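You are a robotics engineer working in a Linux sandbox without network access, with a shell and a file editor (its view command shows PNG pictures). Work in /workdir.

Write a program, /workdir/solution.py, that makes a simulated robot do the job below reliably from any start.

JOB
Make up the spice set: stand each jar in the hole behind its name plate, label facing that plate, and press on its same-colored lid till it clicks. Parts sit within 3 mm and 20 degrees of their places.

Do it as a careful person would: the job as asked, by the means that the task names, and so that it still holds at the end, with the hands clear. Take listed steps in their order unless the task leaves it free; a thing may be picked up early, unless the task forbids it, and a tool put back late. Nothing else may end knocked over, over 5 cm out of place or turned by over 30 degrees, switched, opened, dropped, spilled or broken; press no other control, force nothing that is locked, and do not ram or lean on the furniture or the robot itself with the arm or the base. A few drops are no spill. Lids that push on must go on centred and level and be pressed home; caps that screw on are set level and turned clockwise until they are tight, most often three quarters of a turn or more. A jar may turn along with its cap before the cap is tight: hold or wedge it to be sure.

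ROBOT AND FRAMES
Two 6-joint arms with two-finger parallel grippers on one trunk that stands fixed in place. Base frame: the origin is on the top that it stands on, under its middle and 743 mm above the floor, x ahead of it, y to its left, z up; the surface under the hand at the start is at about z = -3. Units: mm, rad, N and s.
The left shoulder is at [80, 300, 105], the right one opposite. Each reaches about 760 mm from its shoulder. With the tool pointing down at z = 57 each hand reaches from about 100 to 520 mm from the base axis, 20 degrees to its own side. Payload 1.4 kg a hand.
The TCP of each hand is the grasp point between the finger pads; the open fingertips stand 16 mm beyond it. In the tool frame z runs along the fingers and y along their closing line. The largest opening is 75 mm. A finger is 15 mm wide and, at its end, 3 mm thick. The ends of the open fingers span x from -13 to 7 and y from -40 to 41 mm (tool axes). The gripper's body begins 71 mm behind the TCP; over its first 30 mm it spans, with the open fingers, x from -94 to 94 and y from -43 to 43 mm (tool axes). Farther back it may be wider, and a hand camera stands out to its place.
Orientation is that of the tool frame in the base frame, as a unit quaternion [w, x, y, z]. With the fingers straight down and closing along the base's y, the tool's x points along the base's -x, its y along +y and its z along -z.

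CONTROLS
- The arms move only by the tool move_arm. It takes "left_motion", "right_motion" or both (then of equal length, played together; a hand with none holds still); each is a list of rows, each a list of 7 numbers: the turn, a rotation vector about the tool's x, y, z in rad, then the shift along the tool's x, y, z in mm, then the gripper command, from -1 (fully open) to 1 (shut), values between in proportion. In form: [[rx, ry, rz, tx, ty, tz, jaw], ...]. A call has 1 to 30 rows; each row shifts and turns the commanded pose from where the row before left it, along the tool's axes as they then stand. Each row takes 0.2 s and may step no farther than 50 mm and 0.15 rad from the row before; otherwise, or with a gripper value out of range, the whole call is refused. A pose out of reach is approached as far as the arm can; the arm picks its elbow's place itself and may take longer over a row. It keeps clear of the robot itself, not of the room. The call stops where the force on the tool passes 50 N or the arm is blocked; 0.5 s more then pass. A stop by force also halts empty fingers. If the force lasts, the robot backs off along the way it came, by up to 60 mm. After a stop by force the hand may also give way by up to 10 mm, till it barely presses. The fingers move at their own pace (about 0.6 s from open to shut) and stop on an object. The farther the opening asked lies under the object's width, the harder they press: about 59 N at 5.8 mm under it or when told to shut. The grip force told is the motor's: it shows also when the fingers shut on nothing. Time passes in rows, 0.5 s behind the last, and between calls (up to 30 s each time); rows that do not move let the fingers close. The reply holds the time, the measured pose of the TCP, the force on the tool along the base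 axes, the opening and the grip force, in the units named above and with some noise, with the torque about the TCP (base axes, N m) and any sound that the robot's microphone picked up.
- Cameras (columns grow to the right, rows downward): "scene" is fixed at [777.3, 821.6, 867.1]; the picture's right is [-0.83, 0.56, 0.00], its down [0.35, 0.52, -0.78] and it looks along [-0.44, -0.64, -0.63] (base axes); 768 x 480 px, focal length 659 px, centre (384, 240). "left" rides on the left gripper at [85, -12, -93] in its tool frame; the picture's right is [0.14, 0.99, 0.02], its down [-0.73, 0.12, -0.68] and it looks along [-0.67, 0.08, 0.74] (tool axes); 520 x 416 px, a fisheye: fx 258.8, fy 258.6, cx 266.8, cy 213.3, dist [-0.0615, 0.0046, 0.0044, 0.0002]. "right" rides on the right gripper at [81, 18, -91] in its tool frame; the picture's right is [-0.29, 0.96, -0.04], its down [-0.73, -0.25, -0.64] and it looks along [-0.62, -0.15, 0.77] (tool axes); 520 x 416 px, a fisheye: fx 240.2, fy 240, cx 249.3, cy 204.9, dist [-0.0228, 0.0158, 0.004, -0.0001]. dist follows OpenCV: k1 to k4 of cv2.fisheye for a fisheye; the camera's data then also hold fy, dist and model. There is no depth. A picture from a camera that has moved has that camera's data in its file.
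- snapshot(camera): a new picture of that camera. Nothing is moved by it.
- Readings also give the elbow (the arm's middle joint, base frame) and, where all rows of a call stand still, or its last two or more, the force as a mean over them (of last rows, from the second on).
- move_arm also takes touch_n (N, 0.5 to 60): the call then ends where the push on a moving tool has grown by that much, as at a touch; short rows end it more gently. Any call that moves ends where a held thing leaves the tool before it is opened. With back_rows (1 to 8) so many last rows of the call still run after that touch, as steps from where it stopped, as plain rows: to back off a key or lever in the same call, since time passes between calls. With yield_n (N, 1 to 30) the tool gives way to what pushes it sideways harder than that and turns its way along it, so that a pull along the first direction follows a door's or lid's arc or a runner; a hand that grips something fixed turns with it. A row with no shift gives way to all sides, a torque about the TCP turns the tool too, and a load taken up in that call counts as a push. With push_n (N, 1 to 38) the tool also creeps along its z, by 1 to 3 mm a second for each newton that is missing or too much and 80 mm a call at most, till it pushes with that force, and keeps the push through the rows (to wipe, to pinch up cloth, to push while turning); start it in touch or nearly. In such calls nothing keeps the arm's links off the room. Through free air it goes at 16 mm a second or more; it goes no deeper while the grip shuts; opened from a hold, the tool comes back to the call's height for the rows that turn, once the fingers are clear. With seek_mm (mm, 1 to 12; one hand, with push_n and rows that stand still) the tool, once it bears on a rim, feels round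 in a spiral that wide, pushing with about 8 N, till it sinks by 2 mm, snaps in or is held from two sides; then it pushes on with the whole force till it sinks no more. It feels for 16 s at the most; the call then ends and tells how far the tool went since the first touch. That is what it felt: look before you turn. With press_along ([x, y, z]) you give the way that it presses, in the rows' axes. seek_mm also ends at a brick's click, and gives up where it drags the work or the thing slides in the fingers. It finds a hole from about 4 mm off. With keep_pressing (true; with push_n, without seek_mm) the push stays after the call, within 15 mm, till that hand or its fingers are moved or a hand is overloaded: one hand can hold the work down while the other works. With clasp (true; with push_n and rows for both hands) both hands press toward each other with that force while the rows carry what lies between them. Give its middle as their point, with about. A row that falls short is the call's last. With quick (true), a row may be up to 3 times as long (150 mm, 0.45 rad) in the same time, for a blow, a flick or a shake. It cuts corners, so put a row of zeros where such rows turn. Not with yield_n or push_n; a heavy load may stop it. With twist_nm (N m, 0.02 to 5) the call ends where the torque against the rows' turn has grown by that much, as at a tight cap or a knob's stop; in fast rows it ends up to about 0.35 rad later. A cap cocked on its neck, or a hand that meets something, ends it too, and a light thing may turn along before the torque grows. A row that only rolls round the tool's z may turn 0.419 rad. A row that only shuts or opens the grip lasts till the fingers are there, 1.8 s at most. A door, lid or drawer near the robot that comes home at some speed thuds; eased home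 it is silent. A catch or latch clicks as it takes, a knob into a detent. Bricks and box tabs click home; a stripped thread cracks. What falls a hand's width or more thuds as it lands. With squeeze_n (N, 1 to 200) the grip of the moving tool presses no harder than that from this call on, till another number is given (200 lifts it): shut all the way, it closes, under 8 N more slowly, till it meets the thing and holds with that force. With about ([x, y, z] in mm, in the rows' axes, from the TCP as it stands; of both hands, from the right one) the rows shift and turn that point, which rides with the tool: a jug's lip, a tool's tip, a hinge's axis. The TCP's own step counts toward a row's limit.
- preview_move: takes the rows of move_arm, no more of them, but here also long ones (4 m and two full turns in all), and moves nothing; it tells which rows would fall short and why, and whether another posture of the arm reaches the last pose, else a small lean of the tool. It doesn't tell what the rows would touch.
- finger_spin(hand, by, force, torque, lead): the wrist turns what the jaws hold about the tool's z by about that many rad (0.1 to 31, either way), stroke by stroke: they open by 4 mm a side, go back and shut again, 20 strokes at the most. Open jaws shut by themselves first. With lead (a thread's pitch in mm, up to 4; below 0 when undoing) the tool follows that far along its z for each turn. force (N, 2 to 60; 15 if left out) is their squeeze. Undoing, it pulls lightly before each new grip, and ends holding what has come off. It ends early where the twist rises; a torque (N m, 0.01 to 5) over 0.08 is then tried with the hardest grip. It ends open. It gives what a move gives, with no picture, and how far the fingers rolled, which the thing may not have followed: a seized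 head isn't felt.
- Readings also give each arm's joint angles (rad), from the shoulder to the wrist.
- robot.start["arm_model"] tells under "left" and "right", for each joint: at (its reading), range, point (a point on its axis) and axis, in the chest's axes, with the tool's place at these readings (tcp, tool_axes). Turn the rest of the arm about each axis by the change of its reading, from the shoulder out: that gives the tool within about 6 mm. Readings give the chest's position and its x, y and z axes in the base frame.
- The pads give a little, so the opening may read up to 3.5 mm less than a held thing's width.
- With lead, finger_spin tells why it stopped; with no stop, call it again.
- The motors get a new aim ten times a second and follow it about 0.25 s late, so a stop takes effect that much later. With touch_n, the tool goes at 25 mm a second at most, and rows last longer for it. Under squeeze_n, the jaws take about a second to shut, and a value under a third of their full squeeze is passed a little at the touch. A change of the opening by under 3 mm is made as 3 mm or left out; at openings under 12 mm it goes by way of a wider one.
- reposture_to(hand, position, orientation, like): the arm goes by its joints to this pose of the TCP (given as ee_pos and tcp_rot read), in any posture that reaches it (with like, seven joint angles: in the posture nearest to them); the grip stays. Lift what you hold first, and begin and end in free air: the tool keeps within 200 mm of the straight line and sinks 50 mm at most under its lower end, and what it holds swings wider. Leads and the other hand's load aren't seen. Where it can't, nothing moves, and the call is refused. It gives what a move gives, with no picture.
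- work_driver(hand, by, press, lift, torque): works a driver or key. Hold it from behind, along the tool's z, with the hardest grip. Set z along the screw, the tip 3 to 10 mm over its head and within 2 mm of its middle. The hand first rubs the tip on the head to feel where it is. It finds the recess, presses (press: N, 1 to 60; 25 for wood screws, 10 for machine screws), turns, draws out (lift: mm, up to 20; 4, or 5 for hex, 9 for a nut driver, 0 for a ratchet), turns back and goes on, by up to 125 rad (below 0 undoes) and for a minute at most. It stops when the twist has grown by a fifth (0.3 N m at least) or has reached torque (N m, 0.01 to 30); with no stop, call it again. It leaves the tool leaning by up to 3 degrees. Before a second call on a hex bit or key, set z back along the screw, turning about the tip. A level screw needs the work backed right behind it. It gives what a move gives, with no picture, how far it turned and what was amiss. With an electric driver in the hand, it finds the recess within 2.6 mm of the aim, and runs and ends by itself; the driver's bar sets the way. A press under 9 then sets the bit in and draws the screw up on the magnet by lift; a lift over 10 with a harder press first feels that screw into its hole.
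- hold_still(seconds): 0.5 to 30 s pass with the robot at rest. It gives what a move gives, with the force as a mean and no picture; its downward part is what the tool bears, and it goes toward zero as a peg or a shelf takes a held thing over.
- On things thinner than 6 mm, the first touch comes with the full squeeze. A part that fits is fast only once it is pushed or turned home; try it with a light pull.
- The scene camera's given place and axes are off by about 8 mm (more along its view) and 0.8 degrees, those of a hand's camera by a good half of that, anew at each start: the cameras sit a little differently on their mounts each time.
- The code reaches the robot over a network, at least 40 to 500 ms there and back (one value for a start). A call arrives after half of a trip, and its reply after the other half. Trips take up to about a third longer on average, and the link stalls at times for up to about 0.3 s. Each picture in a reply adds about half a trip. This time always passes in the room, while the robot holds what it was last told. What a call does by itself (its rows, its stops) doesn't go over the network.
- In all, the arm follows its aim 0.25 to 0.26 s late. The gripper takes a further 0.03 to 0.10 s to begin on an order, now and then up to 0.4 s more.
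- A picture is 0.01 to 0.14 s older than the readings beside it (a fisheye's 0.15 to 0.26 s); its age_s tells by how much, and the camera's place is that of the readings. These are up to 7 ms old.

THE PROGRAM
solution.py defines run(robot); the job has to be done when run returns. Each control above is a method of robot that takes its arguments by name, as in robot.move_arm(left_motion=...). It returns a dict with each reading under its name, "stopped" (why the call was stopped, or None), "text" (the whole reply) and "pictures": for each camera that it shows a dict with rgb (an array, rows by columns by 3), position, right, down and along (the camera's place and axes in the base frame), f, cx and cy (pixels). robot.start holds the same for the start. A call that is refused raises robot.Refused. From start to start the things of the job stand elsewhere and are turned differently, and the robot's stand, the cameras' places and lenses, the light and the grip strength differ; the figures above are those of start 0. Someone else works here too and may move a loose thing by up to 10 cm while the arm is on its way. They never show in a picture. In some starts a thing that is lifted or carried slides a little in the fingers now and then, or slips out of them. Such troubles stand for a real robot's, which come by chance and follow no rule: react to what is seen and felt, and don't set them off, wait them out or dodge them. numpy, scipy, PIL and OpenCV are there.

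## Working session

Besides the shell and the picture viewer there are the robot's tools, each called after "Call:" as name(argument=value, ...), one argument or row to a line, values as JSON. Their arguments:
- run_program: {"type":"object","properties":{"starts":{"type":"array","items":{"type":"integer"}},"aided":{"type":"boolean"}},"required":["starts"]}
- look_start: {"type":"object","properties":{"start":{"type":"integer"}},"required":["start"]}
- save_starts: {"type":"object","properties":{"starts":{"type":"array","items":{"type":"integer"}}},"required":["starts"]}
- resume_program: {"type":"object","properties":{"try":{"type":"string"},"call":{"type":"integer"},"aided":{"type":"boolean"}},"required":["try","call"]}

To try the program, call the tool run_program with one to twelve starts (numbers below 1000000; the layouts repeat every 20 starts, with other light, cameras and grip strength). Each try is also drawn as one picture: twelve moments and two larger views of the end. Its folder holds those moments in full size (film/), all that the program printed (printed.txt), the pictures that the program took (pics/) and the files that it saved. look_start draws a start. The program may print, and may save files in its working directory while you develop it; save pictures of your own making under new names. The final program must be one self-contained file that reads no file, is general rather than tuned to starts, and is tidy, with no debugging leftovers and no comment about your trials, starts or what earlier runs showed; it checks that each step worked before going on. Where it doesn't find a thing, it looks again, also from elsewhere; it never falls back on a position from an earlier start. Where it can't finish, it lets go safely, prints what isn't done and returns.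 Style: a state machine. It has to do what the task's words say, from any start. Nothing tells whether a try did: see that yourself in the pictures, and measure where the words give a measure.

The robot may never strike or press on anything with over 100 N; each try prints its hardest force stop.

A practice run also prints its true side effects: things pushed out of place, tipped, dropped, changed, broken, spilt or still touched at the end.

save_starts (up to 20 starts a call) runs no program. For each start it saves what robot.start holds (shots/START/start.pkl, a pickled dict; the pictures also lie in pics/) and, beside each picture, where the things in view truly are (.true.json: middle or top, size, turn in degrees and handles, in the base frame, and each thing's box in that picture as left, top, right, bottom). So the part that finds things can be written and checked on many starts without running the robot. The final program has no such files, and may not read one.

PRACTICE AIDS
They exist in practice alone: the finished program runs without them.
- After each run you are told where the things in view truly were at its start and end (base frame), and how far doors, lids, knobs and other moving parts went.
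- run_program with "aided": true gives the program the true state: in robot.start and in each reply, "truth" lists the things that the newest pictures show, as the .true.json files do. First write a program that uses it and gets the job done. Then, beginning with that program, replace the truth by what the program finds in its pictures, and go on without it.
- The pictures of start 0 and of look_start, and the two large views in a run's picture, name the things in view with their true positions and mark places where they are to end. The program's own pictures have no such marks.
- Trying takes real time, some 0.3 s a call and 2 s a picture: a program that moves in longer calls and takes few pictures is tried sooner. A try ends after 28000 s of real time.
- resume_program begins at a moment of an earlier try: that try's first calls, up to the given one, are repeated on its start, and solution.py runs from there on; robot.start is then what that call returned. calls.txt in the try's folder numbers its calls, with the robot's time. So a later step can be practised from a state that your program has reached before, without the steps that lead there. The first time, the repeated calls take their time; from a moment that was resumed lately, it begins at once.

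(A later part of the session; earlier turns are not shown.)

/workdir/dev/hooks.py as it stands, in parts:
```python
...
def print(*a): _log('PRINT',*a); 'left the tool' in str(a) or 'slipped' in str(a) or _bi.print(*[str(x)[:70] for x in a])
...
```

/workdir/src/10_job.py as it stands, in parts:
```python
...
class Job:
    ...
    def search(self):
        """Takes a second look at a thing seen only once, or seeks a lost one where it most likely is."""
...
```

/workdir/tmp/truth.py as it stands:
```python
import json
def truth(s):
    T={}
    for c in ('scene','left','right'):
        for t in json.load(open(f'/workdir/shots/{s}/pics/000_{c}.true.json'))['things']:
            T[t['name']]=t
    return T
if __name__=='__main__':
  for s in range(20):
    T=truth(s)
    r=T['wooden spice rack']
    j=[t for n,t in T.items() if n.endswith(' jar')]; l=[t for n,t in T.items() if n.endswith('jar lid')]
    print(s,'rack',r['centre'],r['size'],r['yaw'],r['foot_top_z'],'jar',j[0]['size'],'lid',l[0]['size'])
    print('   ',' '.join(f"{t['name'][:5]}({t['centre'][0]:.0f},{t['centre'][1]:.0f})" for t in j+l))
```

```bash
cd /workdir && cat src/07_world.py
```

```text
# --------------------------------------------------------------------------------------------
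# What the robot knows of its arms and of the table
# --------------------------------------------------------------------------------------------

TABLE_X, TABLE_Y = (40, 700), (-560, 580)
FAIR_MERIT, HIGH_MERIT = 0.8, 1.2
TABLE_TINT = np.array([1.05, 1.015, 0.935], np.float32)
SURPRISE_LIMIT = 40.0
NOWHERE = pose()
# How far a part may be from a guess at its pose: shifts and turns in its own axes.
NUDGE_SIGMA = np.array([1.0, 1.0, 0.3, 0.004, 0.004, 0.006])
ROLL_SIGMA = np.array([2.0, 2.0, 2.0, 0.06, 0.06, 1e-4])
RACK_SIGMA = np.array([50.0, 50.0, 0.15, 0.002, 0.002, 0.2])
STANDING_SIGMA = np.array([50.0, 50.0, 0.15, 0.002, 0.002, 1e-4])
SET_DOWN_SIGMA = np.array([3.0, 3.0, 0.15, 0.002, 0.002, 1e-4])
SEATED_SIGMA = np.array([2.0, 2.0, 2.0, 0.02, 0.02, 1e-4])
TUMBLED_SIGMA = np.array([10.0, 10.0, 10.0, 0.3, 0.3, 1e-4])
GRIP_SIGMA = np.array([1.0, 0.5, 1.0, 0.015, 0.03, 0.015])
SLIDE_SIGMA = np.array([4.0, 0.6, 4.0, 0.03, 0.15, 0.03])


class Thing:
    """A part of the set. It has a stay while it rests at a known place, or else a holder.

    A part that is astray may lie anywhere and any way up.
    """

    def __init__(self, shape, paint):
        self.shape, self.paint = shape, paint
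        self.stay, self.last_place = None, NOWHERE
        self.holder = self.grip = None
        self.seen_in = None
        self.hits = self.misses = 0
        self.astray = False
        self.prints = [Print(PLATE_POINTS + plate, UP) for plate in PLATES] if shape is Rack else []
        self.hole = self.facing = None
        self.forget_facing()

    def __str__(self):
        return "rack" if self.shape is Rack else f"{self.paint} {self.shape.noun}"

    @property
    def confirmed(self):
        return self.hits >= 2

    @property
    def missing(self):
        return not self.stay or self.misses > 0

    def forget_facing(self):
        if self.shape.noun == "jar":
            self.prints, self.facing = [Print(BAND_POINTS, BAND_NORMALS)], None


class Arm:
    """An arm's latest readings, and where its tool and camera truly are."""

    def __init__(self, name, estimator, start):
        self.name, self.side, self.estimator = name, SIDES[name], estimator
        self.reading = self.opening = self.held = None
        self.read(start)
        self.home = joints_for(self.side, self.reading)
        self.errors = estimator.add(ARM_ERROR_MEAN, ARM_ERROR_SIGMA)
        self.mounting = (inverse(self.reading) @ Picture(start["pictures"][name]).stated,
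                         estimator.add(np.zeros(6), MOUNT_SIGMA))
        self.play = np.zeros(3)
        self.command, self.jaw = self.reading, -1.0
        self.open_picture = None

    def read(self, reply):
        w, *vector = reply[f"{self.name}_tcp_rot"]
        self.reading = pose(reply[f"{self.name}_ee_pos"], Rotation.from_quat([*vector, w]).as_matrix())
        self.opening = reply[f"{self.name}_width"]

    @property
    def mount(self):
        return self.estimator.pose_of(self.mounting)

    @property
    def tool(self):
        return self.tool_at(self.reading)

    def tool_at(self, reading):
        values = self.estimator.values
        tool = true_tool(self.side, joints_for(self.side, reading), self.home, values[self.errors])
        return shifted(tool, values[self.estimator.stand] * UP + self.play)

    def reading_for(self, tool):
        """What the arm reads when its tool truly has this pose."""
        reading = tool
        for _ in range(3):
            reading = reading @ inverse(self.tool_at(reading)) @ tool
        return reading

    def balls(self, tool, opening):
        """Centres and radii of balls that fill the hand and the arm."""
        hand = hand_balls(opening, origin(self.mount))
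        centres, radii = arm_balls(self.side, tool)
        return np.concatenate([apply(tool, hand[:, :3]), centres], -2), np.r_[hand[:, 3], radii]

    def view_of(self, picture):
        self.reading = picture.stated @ inverse(self.mounting[0])
        joints = joints_for(self.side, self.reading)

        def placing(values, play):
            tool = true_tool(self.side, joints + play, self.home, values[:, 7:])
            return shifted(tool, values[:, :1] * UP) @ self.mounting[0] @ step(values[:, 1:7])

        return View(picture, np.r_[self.estimator.stand, self.mounting[1], self.errors], placing)

    def calibrate_camera(self, picture):
        """Learns from the open fingers in a picture how the camera sits on its bracket."""
        indices = self.mounting[1]
        sighting = sight_fingers(picture, self.mount, self.estimator.covariance[np.ix_(indices, indices)])
        self.open_picture = self.open_picture or picture
        if sighting.matched > 0.8:
            misfit = sighting.residual + sighting.slope[:, :6] @ difference(sighting.relative, inverse(self.mount))
            self.estimator.constrain(indices, -sighting.slope[:, :6] @ adjoint(self.mount), misfit)
            self.estimator.solve()

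    def mask_hand(self, picture):
        """Blanks the hand in its own camera's picture and takes its grey as neutral."""
        to_camera = inverse(self.mount)
        fingers = [np.array([finger_corners(section, self.opening, sign) for section in FINGER_SECTIONS])
                   for sign in (-1, 1)]
        fronts = np.array([np.linspace(*finger[1:3, :2].mean(1), 12) for finger in fingers])
        grey = picture.sample(picture.pixels(apply(to_camera, fronts))).mean((0, 1)) + 4
        picture.balance = grey / grey.mean()
        for finger in fingers:
            for first, second in zip(finger, finger[1:]):
                picture.cover(picture.clear, apply(to_camera, np.r_[first, second]), 3)
        for y in range(-60, 60, 20):
            body = grid([-95, 0], [y, y + 20], [-110, -64]).reshape(-1, 3)
            picture.cover(picture.clear, apply(to_camera, body), 3)


class Terrain:
    """Where other things may stand: every line of sight to bare table is free of them."""
    CELL = 12.0
    CORNER = np.array([-120.0, -720.0, 0.0])

    def __init__(self):
        self.cells = self.CORNER + self.CELL * grid(range(78), range(121), range(24))
        self.free = np.zeros(self.cells.shape[:3], bool)
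        self.gaps = np.full(self.free.shape, 100.0)
        self.mapped = False

    def carve(self, view):
        picture = view.picture
        bare = cv2.erode((picture.likeness("table", picture.rgb) > 0.5) * picture.clear, np.ones((3, 3), np.uint8))
        self.free |= picture.lookup(bare, picture.pixels(apply(inverse(view.steady), self.cells))) > 0

    def finish(self, known_distance):
        """Leaves out the set's own parts and specks, and measures the gaps to what remains."""
        self.free[:, :, 0] |= known_distance(self.cells[:, :, 0]) < 22
        self.free[:, :, 0] |= ~ndimage.binary_opening(~self.free[:, :, 0], np.ones((2, 2)))
        self.gaps = (ndimage.distance_transform_edt(np.logical_or.accumulate(self.free, 2)) - 0.5) * self.CELL
        self.mapped = True

    def distance(self, points):
        index = np.moveaxis((points - self.CORNER) / self.CELL, -1, 0)
        return ndimage.map_coordinates(self.gaps, index, order=1, cval=100.0)


class World:
    def __init__(self, start):
        self.estimator, self.terrain = Estimator(), Terrain()
        self.arms = {name: Arm(name, self.estimator, start) for name in SIDES}
        self.scene_errors = self.estimator.add(np.zeros(6), SCENE_SIGMA)
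        self.rack = Thing(Rack, "white")
        self.jars = [Thing(Jar, colour) for colour in COLOURS]
        self.lids = [Thing(Lid, colour) for colour in COLOURS]

    @property
    def scale(self):
        return self.estimator.scale

    @property
    def things(self):
        return [self.rack, *self.jars, *self.lids]

    @property
    def located(self):
        return [thing for thing in self.things if thing.stay or thing.holder]

    def place_of(self, thing):
        return thing.holder.tool @ thing.grip if thing.holder else self.estimator.pose_of(thing.stay)

    def latest_place(self, thing):
        return self.place_of(thing) if thing.stay else thing.last_place

    def distance(self, points, ignored=None):
        """From these points to the nearest resting part of the set."""
        gaps = np.full(points.shape[:-1], np.inf)
        for thing in self.things:
            if thing.stay and thing is not ignored:
                local = apply(inverse(self.place_of(thing)), points) / self.scale
                gaps = np.minimum(gaps, thing.shape.distance(local) * self.scale)
        return gaps

    def clearance(self, points, ignored=None):
        """From these points to the table or the nearest resting part."""
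        return np.minimum(self.distance(points, ignored), points[..., 2])

    def settle(self, thing, place, sigma):
        """From now on the thing rests at about this place."""
        self.lose(thing)
        thing.stay, thing.hits = (place, self.estimator.add(np.zeros(6), sigma)), 2

    def take(self, thing, arm):
        """From now on the thing is in this arm's fingers, its axis midway between the pads."""
        grip = pose(-PINCH) @ inverse(arm.tool) @ self.place_of(thing)
        grip = pose(PINCH, rotation(np.cross(grip[:3, 2], grip[:3, 2] * [1, 0, 1]))) @ grip
        thing.stay, thing.holder, thing.grip, arm.held = None, arm, shifted(grip, -grip[1, 3] * LEFT), thing

    def lose(self, thing):
        if thing.confirmed:
            thing.last_place = self.place_of(thing)
        if thing.holder:
            thing.holder.held = None
        thing.stay, thing.holder, thing.hits, thing.misses = None, None, 0, 0

    def prepare(self, camera, data):
        """Makes a view of a picture, with the robot blanked out of it."""
        picture, own = Picture(data), self.arms.get(camera)
        if own:
            view = own.view_of(picture)
            own.mask_hand(picture)
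        else:
            view = View(picture, np.r_[self.estimator.stand, self.scene_errors],
                        lambda values, _: shifted(picture.stated, values[:, :1] * UP) @ step(values[:, 1:]))
        view.linearise(self.estimator.values)
        view.camera = view.steady
        to_camera = inverse(view.camera)
        for arm in self.arms.values():
            centres, radii = arm_balls(arm.side, arm.tool) if arm is own else arm.balls(arm.tool, arm.opening)
            picture.cover_balls(apply(to_camera, centres), radii)
        table = apply(to_camera, grid(np.arange(*TABLE_X, 12), np.arange(*TABLE_Y, 12), [0])[:, :, 0])
        shown = picture.shows(table)
        if shown.any():
            colours = picture.sample(picture.pixels(table))[shown] + 1
            picture.brightness = np.percentile(colours.mean(-1), 75)
            tint = np.median(colours / colours.mean(-1, keepdims=True), 0)
            picture.table = tint * picture.brightness
            if not own:
                picture.balance = tint / TABLE_TINT
        return view

    def visibility(self, view, thing):
        """A test of whether points of a thing, in the camera's frame, show in a view."""
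        others = [(other.shape, inverse(view.camera) @ self.place_of(other))
                  for other in self.located if other is not thing]

        def visible(points):
            shown = view.picture.shows(points)
            rays = unit(points)
            for shape, relative in others:
                middle = apply(relative, shape.height / 2 * UP)[0]
                near = shown & (length(np.cross(rays, middle)) < 1.1 * shape.extent)
                if near.any():
                    depths = dot(rays[near], middle)[:, None] + np.arange(-shape.extent, shape.extent, 3)
                    path = rays[near, None] * np.clip(depths, 0, length(points[near])[:, None] - 3)[..., None]
                    shown[near] = shape.distance(apply(inverse(relative), path) / self.scale).min(1) > 0.7
            return shown

        return visible

    def layer_of(self, view, thing):
        """Where a picture has the thing's paint, apart from the other part of that colour."""
        layer = view.picture.layer(thing.paint).copy()
        for other in self.located:
            if other.paint == thing.paint and other is not thing:
                points = apply(inverse(view.camera) @ self.place_of(other), other.shape.skin * self.scale)
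                if points[:, 2].min() > 0:
                    view.picture.cover(layer, points, 1)
        return layer

    def sight(self, view, thing, place, spread):
        """The thing's outline fitted near a place, if it is truly there."""
        picture, visible = view.picture, self.visibility(view, thing)
        if length(origin(place) - origin(view.camera)) > picture.range + thing.shape.extent:
            return None
        sighting = fit_outline(picture, thing.shape, thing.paint, inverse(view.camera) @ place,
                               self.scale, spread, visible)
        if not sighting or thing is self.rack:
            return sighting if sighting and sighting.matched > 0.75 else None

        def cover(paint):
            return paint_cover(picture, thing.shape, picture.layer(paint), sighting.relative, self.scale, visible)

        body, label, sighting.spilt = cover(thing.paint)
        sighting.painted = body - label
        if thing.paint in LOOKALIKES and cover(LOOKALIKES[thing.paint])[0] > body + 0.2:
            return None
        return sighting if sighting.matched > 0.5 and sighting.painted > 0.15 else None

    def standing_candidates(self, view, thing):
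        """The likeliest places for a jar or lid that stands on the table or, if astray, on the rack."""
        picture, to_camera = view.picture, inverse(view.camera)
        layer = self.layer_of(view, thing) * picture.clear

        def passing(spots, probed, probes):
            pixels = picture.pixels(apply(to_camera, spots[:, None] + probes))
            return spots[picture.lookup(probed, pixels).mean(-1) > 0.25]

        spots = grid(np.arange(*TABLE_X, 3), np.arange(*TABLE_Y, 3), [0]).reshape(-1, 3)
        spots = spots[length(spots - origin(view.camera)) < picture.range]
        spots = passing(spots, cv2.dilate(layer, np.ones((51, 51))) * picture.clear, [15 * UP])
        spots = passing(spots, picture.layer("table"), 45 * level(np.arange(16) * np.pi / 8))
        if thing.astray and self.rack.stay:
            top = grid(*(np.arange(-half, half, 3) for half in RACK_HALF), [RACK_HEIGHT]).reshape(-1, 3)
            spots = np.r_[spots, apply(self.place_of(self.rack), top * self.scale)]
        spots = passing(spots, layer, thing.shape.painted[0][:64:7] * self.scale)
        spots = spots[np.minimum(self.distance(spots + 15 * UP, thing), stand_distance(spots)) > 0.6 * RADIUS]
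        scores = paint_scores(picture, thing.shape, layer, to_camera @ pose(spots), self.scale)
        places = []
        while len(places) < 3 and scores.max(initial=0) > 0.2:
            places.append(pose(spots[scores.argmax()]))
            scores[length(spots - origin(places[-1])) < 20] = 0
        return places

    def tumbled_candidates(self, view, thing):
        """The likeliest poses of a jar or lid that lies any way up, found by climbing from random ones."""
        picture, to_camera, random = view.picture, inverse(view.camera), np.random.default_rng(0)
        layer = self.layer_of(view, thing) * picture.clear
        to_foot = pose(-0.4 * thing.shape.height * self.scale * UP)
        middles = grid(np.arange(*TABLE_X, 6), np.arange(*TABLE_Y, 6), [20, 52, 84, 112]).reshape(-1, 3)
        middles = middles[length(middles - origin(view.camera)) < 0.75 * picture.range]
        pixels = picture.pixels(apply(to_camera, middles[:, None] + grid(*[[-12, 0, 12]] * 3).reshape(-1, 3)))
        middles = middles[picture.lookup(layer, pixels).mean(-1) > 0.14]
        middles = middles[(abs(self.clearance(middles, thing) - 20) < 14) & (self.terrain.distance(middles) > 0)]
        if not len(middles):
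            return []

        def scores(poses):
            flat = to_camera @ poses.reshape(-1, 4, 4) @ to_foot
            return paint_scores(picture, thing.shape, layer, flat, self.scale).reshape(poses.shape[:-2])

        poses = pose(random.choice(middles, 5000), Rotation.from_quat(random.normal(size=(5000, 4))).as_matrix())
        for count, spread in ((60, 6.0), (40, 4.0), (30, 2.5), (20, 1.5)):
            poses = poses[np.argsort(-scores(poses))[:count]]
            nudges = np.r_[np.zeros((1, 6)), random.normal(0, spread, (30, 6)) * [1, 1, 1, 0.05, 0.05, 0]]
            trials = poses[:, None] @ step(nudges)
            poses = trials[np.arange(count), scores(trials).argmax(1)]
        return list(poses @ to_foot)

    def has_room(self, thing, seat):
        """Whether nothing else is in this hole or on this jar."""
        return self.distance(apply(seat, (thing.shape.seat_depth * self.scale + 22) * UP), thing).min() > 18

    def free_seats(self, thing):
        """The empty holes for a jar, or the open jars' mouths for a lid."""
        if thing.shape is Lid:
            seats = [apply(self.place_of(jar), (LID_SEAT + 2) * self.scale * UP)[0] for jar in self.jars if jar.stay]
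        else:
            seats = apply(self.place_of(self.rack), HOLES * self.scale) if self.rack.stay else []
        return [pose(seat) for seat in seats if self.has_room(thing, pose(seat))]

    def guesses(self, view, thing):
        """The places, each with its sigma, at which it is worth trying a thing's outline."""
        if thing is self.rack:
            return [(place, RACK_SIGMA) for place in rack_candidates(view.picture, view.camera, self.scale)]
        guesses = [(place, STANDING_SIGMA) for place in self.standing_candidates(view, thing)]
        if thing.missing and self.terrain.mapped and np.isfinite(view.picture.range):
            if thing.astray or thing.shape is not Lid:
                guesses += [(seat, SEATED_SIGMA) for seat in self.free_seats(thing)]
            if thing.astray:
                guesses += [(place, TUMBLED_SIGMA) for place in self.tumbled_candidates(view, thing)]
        former = self.latest_place(thing)
        return [(spun_like(place, former), sigma) for place, sigma in guesses
                if former is NOWHERE or length(origin(place) - origin(former)) < 20
                or self.terrain.distance(apply(place, thing.shape.height / 2 * UP)).min() > 0]

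    def merit(self, thing, sighting, place, sigma):
        """How much speaks for a sighting. A lid on a jar must be told from the open jar by its paint."""
        merit = sighting.matched + sighting.painted / 2
        if sigma is SEATED_SIGMA:
            return merit * (thing.shape is not Lid or sighting.painted > 0.75)
        if sigma is TUMBLED_SIGMA:
            skin = apply(place, thing.shape.skin * self.scale)
            footing = self.clearance(skin, thing).min()
            merit -= 0.1 + 0.03 * max(4, footing, -skin[:, 2].min(), -footing - Jar.seat_depth)
        return merit - sighting.spilt / 2

    def search(self, view, thing):
        """Looks for a thing anywhere in a view; returns its sighting, its place and that place's sigma."""
        best, least = (None, None, None), FAIR_MERIT if thing.missing else HIGH_MERIT
        for guess, sigma in self.guesses(view, thing):
            near = np.r_[np.minimum(sigma, [5, 5, 5, 0.2, 0.2, 0.05]), 0]
            sighting = self.sight(view, thing, guess, self.estimator.spread(view, guess) + np.diag(near ** 2))
            if not sighting or sighting.shown < 0.5:
                continue
            place = view.camera @ sighting.relative
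            if sigma is not TUMBLED_SIGMA:
                place = shifted(upright(place), guess[2, 3] * UP)
            merit = self.merit(thing, sighting, place, sigma)
            if merit > least:
                best, least = (sighting, place, sigma), merit
        return best

    def in_plain_view(self, view, thing):
        relative = inverse(view.camera) @ self.place_of(thing)
        edges = thing.shape.outline(origin(inverse(relative)) / self.scale)
        return (length(origin(relative)) < HAND_CAMERA_RANGE
                and self.visibility(view, thing)(apply(relative, edges[:, 0] * self.scale)).mean() > 0.7)

    def update(self, view, thing):
        """Follows a resting thing in a view, and finds it anew if it has been moved.

        A thing that is astray is only followed once two searches have agreed on its place.
        """
        estimator, place, tracked = self.estimator, None, None
        nudge = ROLL_SIGMA if thing.astray else NUDGE_SIGMA
        if thing.stay:
            place = self.place_of(thing)
            spread = estimator.spread(view, place, thing.stay) + np.diag(np.r_[nudge, 0] ** 2)
            if thing.confirmed or not thing.astray:
                tracked = self.sight(view, thing, place, spread)
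            thing.misses += not tracked and self.in_plain_view(view, thing)
        sighting, place, sigma = (tracked, place, 3 * nudge) if tracked else self.search(view, thing)
        if not sighting:
            if thing.misses > min(thing.hits, 2):
                self.lose(thing)
            return
        if not thing.stay or estimator.surprise(view, thing.stay, sighting) > SURPRISE_LIMIT:
            if sighting.shown < 0.5:
                return
            (self.settle if tracked else self.relocate)(thing, place, sigma)
        view.sightings.append((thing.stay, sighting))
        thing.seen_in, thing.hits, thing.misses = view, thing.hits + 1, 0
        estimator.absorb(view)

    def relocate(self, thing, place, sigma):
        """The thing has turned up at this place; the rack takes its jars along."""
        former = self.latest_place(thing)
        self.settle(thing, place, sigma)
        thing.hits = 0
        if length(origin(place) - origin(former)) > 5:
            thing.forget_facing()
        if thing is self.rack and former is not NOWHERE:
            for jar in self.jars:
                in_rack = inverse(former) @ self.latest_place(jar)
                if jar.stay and Rack.distance(origin(in_rack) / self.scale) < 0:
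                    self.settle(jar, place @ in_rack, SEATED_SIGMA)

    def follow_grip(self, view, arm):
        """Measures how the held thing sits between the fingers, where it may have slid."""
        thing, to_camera = arm.held, inverse(arm.mount)

        def fit(grip, sigma):
            spread = np.eye(7) * 1e-10
            carry = adjoint(inverse(grip) @ pose(PINCH)) * sigma
            spread[:6, :6] += carry @ carry.T
            return self.sight(view, thing, view.camera @ to_camera @ grip, spread)

        slides = grid(np.arange(-12, 13, 3), [0], np.arange(-9, 31, 3), [0], np.arange(-42, 43, 6) * DEG, [0])
        grips = pose(PINCH) @ step(slides.reshape(-1, 6)) @ pose(-PINCH) @ thing.grip
        scores = paint_scores(view.picture, thing.shape, view.picture.layer(thing.paint),
                              to_camera @ grips, self.scale)
        steady, slid = fit(thing.grip, GRIP_SIGMA), fit(grips[scores.argmax()], SLIDE_SIGMA)
        sighting = slid if slid and (not steady or slid.matched > steady.matched + 0.1) else steady
        if sighting:
            thing.grip, thing.seen_in = arm.mount @ sighting.relative, view

    def observe(self, camera, data):
        view, own = self.prepare(camera, data), self.arms.get(camera)
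        if own and own.held:
            self.follow_grip(view, own)
        for thing in (*self.things, self.rack):
            if not thing.holder and thing.seen_in is not view:
                self.update(view, thing)
        for thing in self.things:
            for stay, sighting in view.sightings:
                for paper in thing.prints if stay is thing.stay else ():
                    paper.gather(view.picture, sighting, self.visibility(view, thing))
        view.picture.layers.clear()
        if own:
            own.play = origin(view.camera @ inverse(own.mount)) - origin(view.steady @ inverse(own.mount))
        return view
```

```bash
cd /workdir && grep -n "#4[0-9] \|#5[0-9] \|#6[0-4] \|MISS " runs/017_start51/out.txt | sed -n 1,50p | cut -c1-200; grep -n "#15[4-9] \|#16[0-6] " runs/017_start51/out.txt | cut -c1-200; cat dev/raw.py
```

```text
50:    #40 l 6 rows t91 [402.1 320.1 66.1] F [0 -0 -3] w 45.5 
51:STATE carry #40 t91 
52:    #41 l 30 rows t98 [411.4 -119.5 102.3] F [6 -9 1] w 45.5 
53:    #42 l 2 rows t99 [410.4 -120.1 100.6] F [2 -2 -2] w 45.5 
54:STATE align #42 t99 
55:  LOOK #43 left n=4 HELD yellow jar seen d[-3.3 -0.5 22.3][1.2 10.4 -0.8] err[9.1 -5.9 -11.6] lean 12/2
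56:    #44 l 4 rows t101 [397.7 -115.2 104.0] F [2 -2 -2] w 45.5 
57:    #45 l 3 rows t102 [395.1 -113.1 103.5] F [1 -1 -3] w 45.5 
58:    #46 l 3 rows t104 [394.4 -114.4 104.0] F [1 -1 -3] w 45.5 
59:    #47 l 3 rows t105 [395.4 -114.6 105.8] F [-0 -0 -3] w 45.5 
60:  LOOK #48 left n=4 HELD yellow jar seen d[-0.0 0.4 -0.1][0.1 -0.3 -0.5] err[11.4 -6.4 -8.9] lean 0/11
61:  MISS align yellow jar [-0.0 0.4 25.6] lean 0.3
62:STATE lower #48 t105 
63:    #49 l 6 rows t108 [396.5 -115.2 97.7] F [0 -1 -0] w 45.5 
64:    #50 l 22 rows t113 [397.5 -116.2 92.0] F [2 -1 -2] w 45.5 
65:    #51 l 5 rows t114 [399.0 -118.5 85.6] F [0 0 -2] w 45.5 
66:  MISS lower yellow jar [4.7 -4.6 5.6] lean 1.7
67:STATE release #51 t114 
68:    #52 l 2 rows t116 [399.2 -118.2 87.1] F [0 -0 -0] w 64.5 
69:    #53 l 6 rows t117 [401.2 -119.9 125.4] F [0 -0 -0] w 64.5 
70:  LOOK #54 left n=5 
71:STATE choose #54 t117 
73:STATE approach #54 t117 
74:    #55 l 30 rows t126 [277.0 374.5 94.2] F [1 -0 1] w 64.5 
75:    #56 l 1 rows t126 [276.8 374.3 93.9] F [2 1 0] w 64.5 
76:  LOOK #57 left n=5 
77:    #58 l 3 rows t128 [276.6 375.1 90.1] F [0 -1 1] w 64.5 
78:    #59 l 3 rows t129 [277.5 375.2 87.2] F [-1 -1 1] w 64.5 
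79:STATE grip #59 t129 
80:    #60 l 6 rows t131 [276.4 375.0 48.2] F [-0 1 0] w 64.5 
81:    #61 l 2 rows t132 [276.4 375.4 48.3] F [1 -1 0] w 46.1 
82:    #62 l 6 rows t134 [273.7 374.1 71.6] F [-0 -1 -4] w 45.8 
83:STATE carry #62 t134 
84:    #63 l 30 rows t141 [436.1 -44.3 107.9] F [1 -2 -2] w 45.8 
85:    #64 l 1 rows t142 [436.1 -44.3 107.8] F [2 -1 -1] w 45.8 
86:STATE align #64 t142 
90:  MISS align red jar [-0.5 0.0 25.4] lean 0.2
94:  MISS lower red jar [0.6 -0.2 0.4] lean 0.5
117:  MISS align green jar [-0.8 -0.1 25.2] lean 0.1
121:  MISS lower green jar [1.1 0.3 0.8] lean 0.2
146:  MISS align pink jar [-0.2 -0.5 25.4] lean 0.2
150:  MISS lower pink jar [-0.0 0.1 1.3] lean 0.1
175:  MISS align black jar [-0.0 -0.1 24.7] lean 0.3
179:  MISS lower black jar [-0.1 -1.0 0.9] lean 0.4
203:  MISS align blue jar [-0.4 0.3 25.7] lean 0.3
207:  MISS lower blue jar [-0.7 -0.8 1.0] lean 0.4
234:  MISS align green lid [1.1 -1.2 13.3] lean 0.4
237:  MISS lower green lid [0.4 2.0 0.3] lean 0.4
244:  MISS press green lid [-0.2 1.3 -0.8] lean 0.5
269:  MISS align blue lid [0.4 -0.4 12.6] lean 0.3
224:    #154 r 5 rows t299 [171.5 -241.7 61.1] F [-0 -0 -1] w 18.1 
225:STATE carry #154 t299 
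226:    #155 r 30 rows t306 [459.0 40.2 154.7] F [0 1 1] w 18.1 
227:STATE align #155 t306 
228:  LOOK #156 right n=0 HELD green lid seen d[0.6 0.1 -1.3][-0.0 -0.8 0.0] err[11.2 -5.0 -0.1] lean 1/0
229:    #157 r 5 rows t309 [458.7 44.0 129.4] F [-3 -2 -3] w 18.1 
230:    #158 r 3 rows t310 [461.3 43.0 133.6] F [-1 -2 -1] w 18.1 
231:    #159 r 3 rows t311 [459.8 43.6 129.1] F [1 1 0] w 18.1 
232:    #160 r 3 rows t312 [461.8 42.0 129.8] F [-1 -2 -1] w 18.1 
233:    #161 r 3 rows t314 [461.8 42.0 130.7] F [-6 -5 -4] w 18.1 
235:STATE lower #161 t314 
236:    #162 r 6 rows t316 [460.8 44.9 117.8] F [1 1 2] w 18.1 
238:STATE press #162 t316 
239:    #163 r 9 rows t318 [460.3 44.2 115.5] F [-2 -1 4] w 18.1 
240:    #164 r 9 rows t320 [458.4 43.9 113.3] F [-1 -1 10] w 18.1 
241:    #165 r 9 rows t323 [457.6 43.1 111.0] F [-2 -1 16] w 18.1 
242:    #166 r 9 rows t325 [456.3 43.1 106.5] F [-0 0 21] w 18.1  heard: snap
# python3 dev/raw.py run:call ... : raw pictures
exec(open('/workdir/dev/lib.py').read())
ims=[]
for a in sys.argv[1:]:
    r,c=a.split(':'); C=pickle.load(open(f'/workdir/runs/{r}/rec.pkl','rb'))
    ims+=[cv2.imdecode(p['rgb'],1)[-416:,-620:][:,:520] for p in C[int(c)][2]['pictures'].values()]
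montage(ims,3 if len(ims)!=4 else 2)
```

```bash
cd /workdir && cat src/04_vision.py
```

```text
# --------------------------------------------------------------------------------------------
# Pictures, and fitting a part to one
# --------------------------------------------------------------------------------------------

COLOURS = ("green", "red", "yellow", "blue", "pink", "black")
# In the plane of log(red / green) and log(green / blue): hue and its half width in degrees, and
# the depths of that hue between which a pixel comes to count as that paint.
PAINTS = {"green": (132, 32, 0.19, 0.36), "red": (6, 40, 0.45, 0.61), "yellow": (80, 20, 0.40, 0.62),
          "blue": (-128, 36, 0.14, 0.30), "pink": (-27, 28, 0.12, 0.25), "wood": (37, 26, 0.14, 0.30)}
LOOKALIKES = {"red": "pink", "pink": "red"}
EDGE_SIGMA = 0.7
HAND_CAMERA_RANGE = 420.0


class Picture:
    """One camera picture. Points are given in the camera's frame."""

    def __init__(self, data):
        self.rgb = cv2.GaussianBlur(np.asarray(data["rgb"], np.float32), (0, 0), 0.6)
        axes = np.column_stack([data["right"], data["down"], data["along"]])
        self.stated = pose(data["position"], Rotation.from_matrix(axes).as_matrix())
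        self.focal = np.array([data["f"], data.get("fy", data["f"])])
        self.centre = np.array([data["cx"], data["cy"]])
        self.fisheye = np.r_[data["dist"][::-1], 1] if data.get("model") == "fisheye" else None
        self.range = np.inf if self.fisheye is None else HAND_CAMERA_RANGE
        self.clear = np.zeros(self.rgb.shape[:2], np.uint8)
        self.clear[4:-4, 4:-4] = 1
        if self.fisheye is not None:
            rows, columns = np.indices(self.clear.shape)
            self.clear[np.hypot(columns - self.centre[0], rows - self.centre[1]) > self.focal[0]] = 0
        self.balance = np.ones(3, np.float32)
        self.brightness = 150.0
        self.table = np.full(3, self.brightness)
        self.layers = {}

    def pixels(self, points):
        if self.fisheye is None:
            return points[..., :2] / np.maximum(points[..., 2:], 1) * self.focal + self.centre
        aside = np.maximum(length(points[..., :2]), 1e-9)
        angle = np.arctan2(aside, points[..., 2])
        spread = angle * np.polyval(self.fisheye, np.minimum(angle, 1.4) ** 2)
        return points[..., :2] * (spread / aside)[..., None] * self.focal + self.centre

    def resolution(self, relative):
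        """Pixels to the millimetre at this pose."""
        return self.focal[0] / length(origin(relative))

    def sample(self, pixels):
        pixels = pixels.astype(np.float32)
        return cv2.remap(self.rgb, pixels[..., 0], pixels[..., 1], cv2.INTER_LINEAR)

    @staticmethod
    def lookup(layer, pixels):
        index = np.clip(pixels + 0.5, 0, [layer.shape[1] - 1, layer.shape[0] - 1]).astype(int)
        return layer[index[..., 1], index[..., 0]]

    def shows(self, points):
        return self.lookup(self.clear, self.pixels(points)) > 0

    def cover(self, layer, points, margin):
        """Blanks the hull of these points in a layer."""
        hull = cv2.convexHull(np.clip(self.pixels(points), -2000, 2000).round().astype(np.int32))
        cv2.fillConvexPoly(layer, hull, 0)
        cv2.polylines(layer, [hull], True, 0, 2 * margin + 1)

    def cover_balls(self, centres, radii):
        circle = level(np.arange(12) * np.pi / 6)
        for centre, radius in zip(centres, radii):
            if centre[2] > 0:
                first = unit(np.cross(centre, AHEAD))
                rim = circle[:, :1] * first + circle[:, 1:2] * unit(np.cross(centre, first))
                self.cover(self.clear, centre + radius * rim, 2)

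    def tones(self, rgb):
        """Log colours, white-balanced, with the bright parts of the table at about zero."""
        return np.log(rgb / self.balance / self.brightness + 0.05)

    def likeness(self, paint, rgb):
        """From 0 to 1: how well these pixels pass for a paint."""
        tones = self.tones(rgb)
        first, second = tones[..., 0] - tones[..., 1], tones[..., 1] - tones[..., 2]
        saturation = np.hypot(first, second)
        if paint == "table":
            tint = np.diff(self.tones(self.table) - tones)
            return ramp(length(tint), 0.10, 0.06) * ramp(abs(tones.mean(-1) + 0.15), 0.55, 0.45)
        if paint == "white":
            return ramp(tones.min(-1), -0.9, -0.5) * ramp(saturation, 0.32, 0.2)
        if paint == "black":
            return ramp(tones.max(-1), -0.25, -0.95) * ramp(saturation, 0.34, 0.2)
        hue, width, low, high = PAINTS[paint]
        off = abs(wrapped(np.arctan2(second, first) - hue * DEG))
        result = ramp(off / DEG, width + 10, width - 4) * ramp(saturation * np.cos(off), low, high)
        if paint == "pink":
            return result * ramp(first, 0.60, 0.46)
        return result * ramp(tones.min(-1), -0.2, -0.5) if paint == "wood" else result

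    def strength(self, paint, rgb):
        """A measure of a paint without thresholds, which falls where the paint ends."""
        tones = self.tones(rgb)
        if paint == "white":
            return ramp(tones.min(-1), -2.2, 0.5) * 4
        if paint == "black":
            return ramp(tones.max(-1), 0.0, -2.0) * 2.5
        hue, _, _, high = PAINTS[paint]
        return -np.diff(tones) @ level(hue * DEG)[:2] / (0.7 * high)

    def layer(self, paint):
        if paint not in self.layers:
            self.layers[paint] = self.likeness(paint, self.rgb)
        return self.layers[paint]


@dataclass
class Sighting:
    """A part's pose in the camera's frame and its size, with what the picture tells of them.

    A change d of pose (in the part's axes) and size costs |residual + slope d|^2.
    """
    relative: np.ndarray
    scale: float
    slope: np.ndarray
    residual: np.ndarray
    matched: float
    shown: float
    painted: float = 1.0
    spilt: float = 0.0


def project_edges(picture, edges, relative, scale):
    """The pixels of an outline and its unit normals in the picture, pointing off the paint."""
    points = apply(relative, edges[:, 0] * scale)
    pixels = picture.pixels(points)
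    along, outwards = (picture.pixels(points + 0.1 * turn(relative, edges[:, k])) - pixels for k in (1, 2))
    normals = unit(along[..., ::-1] * [1, -1])
    return pixels, normals * np.where(dot(normals, outwards) < 0, -1, 1)[..., None]


def find_edges(picture, paint, pixels, normals, reach):
    """The nearby pixels, along the normals, where the paint ends, and whether it does."""
    offsets = np.arange(-int(2 * reach) - 5, int(2 * reach) + 6) / 2
    profiles = picture.sample(pixels[:, None] + normals[:, None] * offsets[:, None])
    strength = picture.strength(paint, profiles)
    contrast = length(profiles[:, 6:-2] - profiles[:, 2:-6]) / picture.brightness
    fading = np.clip(strength[:, 1:-9] - strength[:, 9:-1], 0, 1)
    before, middle, after = contrast[:, :-2], contrast[:, 1:-1], contrast[:, 2:]
    offsets = offsets[5:-5]
    valid = (middle >= before) & (middle >= after) & (middle > 0.06) & (fading > 0.2)
    merit = valid * np.minimum(middle, 0.4) * fading * np.exp(-0.5 * (offsets / reach) ** 2)
    best = np.arange(len(pixels)), merit.argmax(1)
    curve = np.minimum(before[best] - 2 * middle[best] + after[best], -1e-6)
    found = offsets[best[1]] + np.clip(0.25 * (before[best] - after[best]) / curve, -0.5, 0.5)
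    return pixels + normals * found[:, None], valid[best]


def fit_outline(picture, shape, paint, relative, scale, spread, visible):
    """Moves a shape onto its edges in a picture; spread is the covariance of pose and size."""
    change, stiffness = np.zeros(7), np.linalg.inv(spread)
    for reach in (7, 4, 2.5, 1.5)[int(picture.resolution(relative) < 1.6):]:
        current, size = relative @ step(change), scale + change[6]
        edges = shape.outline(origin(inverse(current)) / size)
        shown = visible(apply(current, edges[:, 0] * size))
        if shown.sum() < 10:
            return None
        edges = edges[shown]
        pixels, normals = project_edges(picture, edges, current, size)
        targets, valid = find_edges(picture, paint, pixels, normals, reach)
        for _ in range(4):
            current, size = relative @ step(change), scale + change[6]
            points = edges[:, 0] * size
            misses = dot(picture.pixels(apply(current, points)) - targets, normals)
            nudged = picture.pixels(apply(current, points + 0.01 * np.eye(3)[:, None]))
            pull = (dot(nudged - targets, normals) - misses).T / 0.01
            weights = valid / np.sqrt(1 + (3 * misses / reach) ** 2) / EDGE_SIGMA
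            slope = np.column_stack([pull, np.cross(points, pull), dot(pull, edges[:, 0])]) * weights[:, None]
            change = change - np.linalg.solve(slope.T @ slope + stiffness,
                                              slope.T @ (misses * weights) + stiffness @ change)
    basis, slope = np.linalg.qr(slope)
    return Sighting(current, size, slope, basis.T @ (misses * weights),
                    np.mean(valid & (abs(misses) < 1.3)), shown.mean())


def paint_cover(picture, shape, layer, relatives, scale, visible):
    """For each pose, how much paint shows on the shape itself, on its label and round about it."""
    def mean_over(points, normals, weighting, unseen):
        placed = apply(relatives, points * scale)
        weights = weighting(-dot(unit(placed), turn(relatives, normals)))
        seen = weights * visible(placed)
        doubt = 0.25 * (weights - seen).sum(-1)
        paint = dot(seen, picture.lookup(layer, picture.pixels(placed)))
        return (paint + unseen * doubt) / (seen.sum(-1) + doubt + 0.1)

    def facing(cosine):
        return np.maximum(cosine - 0.15, 0)

    return (mean_over(*shape.painted, facing, 0.0),
            mean_over(*shape.unpainted, facing, 0.5),
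            mean_over(*shape.halo, lambda cosine: 1.0 * (abs(cosine) < 0.22), 0.5))


def paint_scores(picture, shape, layer, relatives, scale):
    """For each pose, how well the paint fills the shape and ends at its outline."""
    covers = (paint_cover(picture, shape, layer, batch, scale, picture.shows)
              for batch in np.array_split(relatives, 1 + len(relatives) // 300))
    return np.concatenate([body - np.maximum(label, halo) for body, label, halo in covers])


def rack_candidates(picture, camera, scale):
    """The likeliest world poses of the rack: a wooden top with two rows of pale plates."""
    cell = 4.0
    places = grid(np.arange(-40, 720, cell), np.arange(-460, 460, cell), [RACK_HEIGHT * scale])[:, :, 0]
    pixels = picture.pixels(apply(inverse(camera), places))
    wood = (picture.likeness("wood", picture.sample(pixels)) - 0.4) * picture.lookup(picture.clear, pixels)
    patch = grid(*[np.arange(-42, 43) * cell / scale] * 2, [0])[:, :, 0]
    peaks = []
    for yaw in np.arange(0, 360, 5) * DEG:
        local = (patch @ about(UP, yaw))[..., :2]
        inside, near = ((abs(local) < RACK_HALF + margin).all(-1) for margin in (0, 16))
        plates = (abs(local[:, :, None] - PLATES[:, :2]) < PLATE_HALF).all(-1).any(-1)
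        template = (1.6 * inside - 0.6 * near - 4.0 * plates).astype(np.float32)
        scores = cv2.filter2D(wood.astype(np.float32), -1, template, borderType=cv2.BORDER_CONSTANT)
        index = np.unravel_index(scores.argmax(), scores.shape)
        peaks.append((scores[index], pose(places[index] * [1, 1, 0], about(UP, yaw))))
    return [place for _, place in sorted(peaks, key=lambda peak: -peak[0])[:5]]


def sight_fingers(picture, mount, spread):
    """Fits the open fingers in a hand camera's picture; spread is the covariance of its mount."""
    edges = Fingers.outline(None)
    mounts = mount @ pose(grid(np.arange(-12, 13), np.arange(-12, 13), [-9, 0, 9]).reshape(-1, 3))
    pixels, normals = project_edges(picture, edges, inverse(mounts), 1.0)
    inner, outer = (picture.tones(picture.sample(pixels + offset * normals)).max(-1) for offset in (-2, 2))
    best = mounts[np.clip(outer - inner, -0.2, 0.7).sum(1).argmax()]
    covariance = np.eye(7) * 1e-10
    covariance[:6, :6] = adjoint(best) @ spread @ adjoint(best).T
    return fit_outline(picture, Fingers, "black", inverse(best), 1.0, covariance,
                       lambda points: np.ones(len(points), bool))
```

```bash
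cd /workdir && python3 dev/raw.py 017_start51:43 017_start51:48 017_start51:54 017_start51:65 && grep -n "yellow\|curry" runs/017_start51/out.txt | head -20 | cut -c1-200
```

```text
2:  LOOK #0 scene n=11 FOUND rack [379 -28 -0]; FOUND green jar [451 224 -0]; FOUND yellow jar [407 320 0]; FOUND blue jar [258 199 -0]; FOUND pink jar [331 187 0]; FOUND black jar [407 157 -0]; FOUND
38:  PLAN yellow jar left from [416 320 0] lean 0>0 tilt 30>30 az 0 to [417 -121 15] az -30 final cost 6.5 cpu 0.2
55:  LOOK #43 left n=4 HELD yellow jar seen d[-3.3 -0.5 22.3][1.2 10.4 -0.8] err[9.1 -5.9 -11.6] lean 12/2
60:  LOOK #48 left n=4 HELD yellow jar seen d[-0.0 0.4 -0.1][0.1 -0.3 -0.5] err[11.4 -6.4 -8.9] lean 0/11
61:  MISS align yellow jar [-0.0 0.4 25.6] lean 0.3
66:  MISS lower yellow jar [4.7 -4.6 5.6] lean 1.7
351:  PLAN yellow lid right from [334 -182 0] lean 0>0 tilt 10>10 az 30 to [418 -121 74] az 40 final cost 5.2 cpu 0.2
366:  LOOK #246 right n=7 HELD yellow lid seen d[0.1 0.3 -0.7][-0.3 -0.8 0.1] err[-0.6 -0.1 1.5] lean 0/1
369:  MISS align yellow lid [-0.1 -0.4 12.2] lean 0.3
372:  MISS lower yellow lid [-0.2 0.4 0.9] lean 0.3
378:  MISS press yellow lid [-0.7 0.2 0.0] lean 0.6
```

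View /workdir/tmp/a.png

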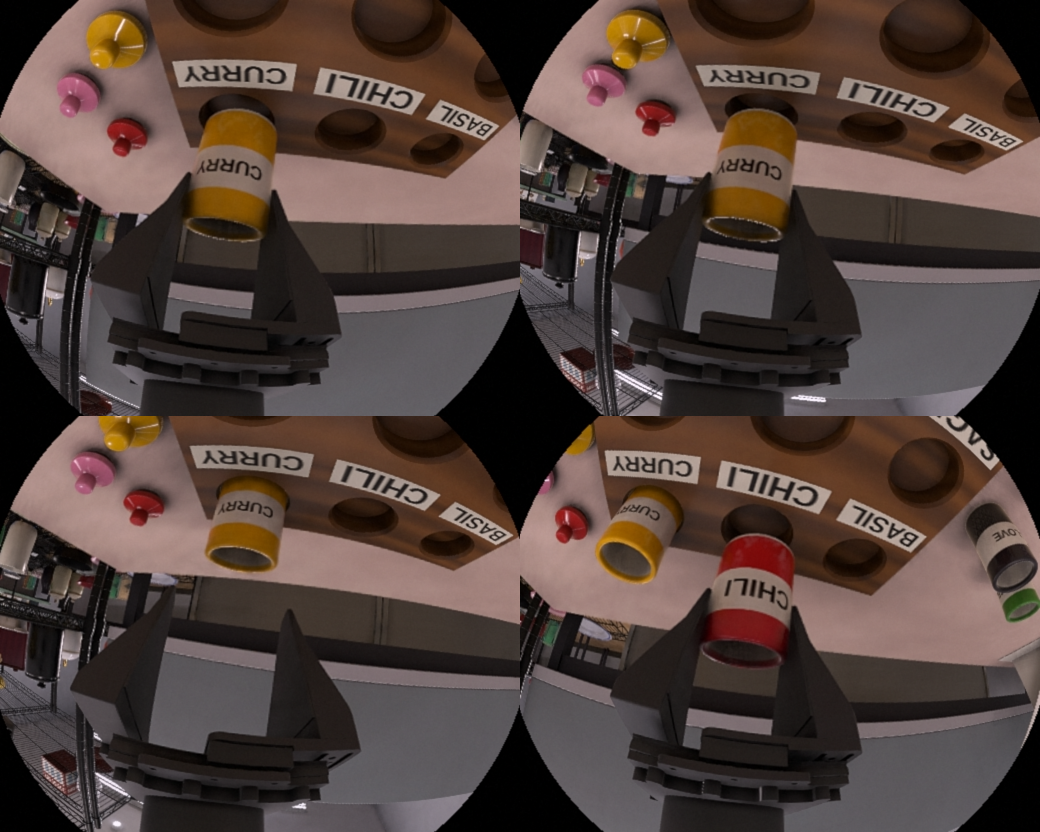

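```bash
cd /workdir && ls dev && cat dev/lib.py && cat dev/replay.py 2>/dev/null; grep -h "HELD" runs/0*/out.txt | wc -l; grep "HELD" runs/0*/out.txt | python3 -c "
import sys,re
for l in sys.stdin:
    m=re.search(r'HELD (\w+ \w+) (\w+) d\[(.*?)\]\[(.*?)\] err\[(.*?)\] lean (\S+?)(;|$)',l.strip())
    if not m: continue
    import numpy as np
    d=np.array(m[3].split(),float); r=np.array(m[4].split(),float); e=np.array(m[5].split(),float)
    if np.linalg.norm(d)>5 or np.linalg.norm(r)>5 or m[2]!='seen': print(l.split(':')[0][5:-8],re.search(r'#\d+',l)[0],m[0])
"
```

```text
bench.py
bench2.py
bench2s.py
bench3.py
bench4.py
bench4s.py
drop.py
edges.py
hooks.py
lib.py
mkdata.py
raw.py
replay.py
show.py
sub.py
sum.py
t_col.py
t_label.py
t_log.py
t_res.py
t_start.py
terrain.py
tr.sh
why.py
import glob,sys,pickle,time,os
os.environ.setdefault('OMP_NUM_THREADS','1');os.environ.setdefault('OPENBLAS_NUM_THREADS','1')
for _f in sorted(glob.glob('/workdir/src/*.py')): exec(compile(open(_f).read(),_f,'exec'))
sys.path.insert(0,'/workdir/tmp')
from truth import truth
np.set_printoptions(precision=2,suppress=True,linewidth=200)
SPICE=dict(green='basil',red='chili',yellow='curry',blue='sage',black='clove',pink='mace')
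def tname(t): return 'wooden spice rack' if t.shape is Rack else SPICE[t.paint]+' jar' if t.shape is Jar else t.paint+' jar lid'
def overlay(w,view,k=1):
    p=view.picture; im=p.rgb.copy(); im[p.clear==0]=im[p.clear==0]*.6+np.array([0,50,50]); im=cv2.resize(im.clip(0,255).astype(np.uint8),None,fx=k,fy=k,interpolation=cv2.INTER_CUBIC)
    for t in w.located:
        rel=inverse(view.camera)@w.place_of(t); e=t.shape.outline(origin(inverse(rel))/w.scale); P=apply(rel,e[:,0]*w.scale)
        for q in p.pixels(P[w.visibility(view,t)(P)]): cv2.circle(im,tuple(((q+.5)*k-.5).round().astype(int)),k//2,(0,255,0) if t.seen_in is view else (255,0,255),-1)
    return im
def montage(ims,n,f='/workdir/tmp/a.png'):
    h=max(i.shape[0] for i in ims);w=max(i.shape[1] for i in ims);M=np.zeros((h*-(-len(ims)//n),w*n,3),np.uint8)
    for k,i in enumerate(ims): M[k//n*h:k//n*h+i.shape[0],k%n*w:k%n*w+i.shape[1]]=i if i.ndim==3 else i[...,None]
    cv2.imwrite(f,M[...,::-1])
# replays a recorded run: replay(run, upto, after=callback(w,view,callno))
exec(open('/workdir/dev/lib.py').read())
exec(open('/workdir/dev/hooks.py').read())
class End(BaseException): pass
def load(run):
    C=pickle.load(open(f'/workdir/runs/{run}/rec.pkl','rb'))
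    for n,k,r in C:
        for p in r['pictures'].values(): p['rgb']=cv2.imdecode(p['rgb'],1)
    return C
class Replay:
    class Refused(Exception): pass
    def __init__(s,C,upto): s.C,s.i,s.upto,s.start=C,0,upto,C[0][2]
    def __getattr__(s,n):
        def call(**k):
            s.i+=1
            if s.i>s.upto or s.i>=len(s.C): raise End
            if s.C[s.i][0]!=n: _bi.print('diverged at',s.i); raise End
            return s.C[s.i][2]
        return call
def replay(name,upto=10**6,after=None):
    _G.update(name='/workdir/tmp/replay.txt',after=after)
    try: run(Replay(load(name),upto))
    except End: pass
    return _G['job']
if __name__=='__main__' and len(sys.argv)>2:
    want=list(map(int,sys.argv[2:]));ims=[]
    replay(sys.argv[1],max(want),lambda w,v,i: ims.append(overlay(w,v,2 if len(want)<5 else 1)) if i in want else 0)
    montage(ims,2 if len(want)<5 else 3)
716
012_start1 #229 HELD black lid UNSEEN d[-0.0 -0.0 0.0][-0.0 -0.0 -0.0] err[-0.2 -0.5 -0.1] lean 0/0
012_start10 #159 HELD yellow lid UNSEEN d[-0.0 -0.0 -0.0][-0.0 -0.0 0.0] err[0.3 -0.2 0.6] lean 1/1;
012_start10 #160 HELD yellow lid UNSEEN d[-0.0 -0.0 -0.0][-0.0 -0.0 0.0] err[0.3 -0.2 0.7] lean 1/1;
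012_start2 #204 HELD yellow lid UNSEEN d[0.0 0.0 0.0][0.0 -0.0 0.0] err[-2.4 2.1 -1.2] lean 1/1
012_start2 #205 HELD yellow lid UNSEEN d[0.0 0.0 0.0][0.0 -0.0 0.0] err[-2.4 2.1 -1.3] lean 1/1
012_start7 #82 HELD blue jar seen d[2.8 0.5 18.0][-1.2 -1.1 0.2] err[1.1 -0.4 0.5] lean 1/2
014_start19 #160 HELD red jar seen d[7.8 0.3 18.3][-0.4 -0.4 0.2] err[-0.5 -0.2 0.4] lean 1/1
015_start1 #298 HELD green lid UNSEEN d[-0.0 0.0 0.0][-0.0 -0.0 -0.0] err[0.1 0.8 11.8] lean 1/0
015_start1 #299 HELD green lid seen d[9.1 0.4 12.5][-0.7 -27.5 0.3] err[0.8 1.9 -2.2] lean 28/0
015_start1 #302 HELD green lid seen d[-9.5 -0.2 2.8][0.8 25.5 -0.2] err[0.2 0.8 -0.1] lean 25/26
015_start11 #89 HELD green jar seen d[9.9 -0.1 28.0][-0.1 -1.0 -0.0] err[0.3 0.2 0.3] lean 1/1
015_start11 #287 HELD blue lid UNSEEN d[-0.0 -0.0 0.0][-0.0 -0.0 0.0] err[-1.1 0.7 -1.5] lean 45/54
015_start11 #288 HELD blue lid UNSEEN d[-0.0 -0.0 0.0][-0.0 -0.0 0.0] err[-1.1 0.7 -1.5] lean 45/54
015_start16 #426 HELD yellow lid UNSEEN d[0.0 0.0 0.0][-0.0 0.0 -0.0] err[0.6 1.1 1.7] lean 127/141
015_start16 #427 HELD yellow lid UNSEEN d[0.0 0.0 0.0][-0.0 0.0 -0.0] err[0.6 1.1 1.7] lean 127/141
015_start25 #281 HELD blue lid seen d[4.8 0.1 8.7][-0.2 -1.6 0.1] err[-0.1 -0.3 1.4] lean 2/0
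015_start27 #496 HELD green jar UNSEEN d[0.0 -0.0 -0.0][0.0 0.0 0.0] err[0.6 15.1 -1.1] lean 90/90;
015_start27 #497 HELD green jar UNSEEN d[0.0 -0.0 -0.0][0.0 0.0 0.0] err[0.6 15.1 -1.1] lean 90/90;
016_start33 #272 HELD blue jar seen d[-0.1 -0.3 5.3][-0.0 -1.2 0.0] err[0.0 -1.4 2.2] lean 1/1
017_start38 #100 HELD yellow jar seen d[1.6 -0.1 6.3][-0.4 -2.3 0.2] err[-0.3 0.9 0.5] lean 2/1
017_start39 #99 HELD yellow jar seen d[4.4 -0.9 11.3][-1.5 -4.0 0.3] err[-0.3 -1.6 1.5] lean 4/0
017_start51 #43 HELD yellow jar seen d[-3.3 -0.5 22.3][1.2 10.4 -0.8] err[9.1 -5.9 -11.6] lean 12/2
```

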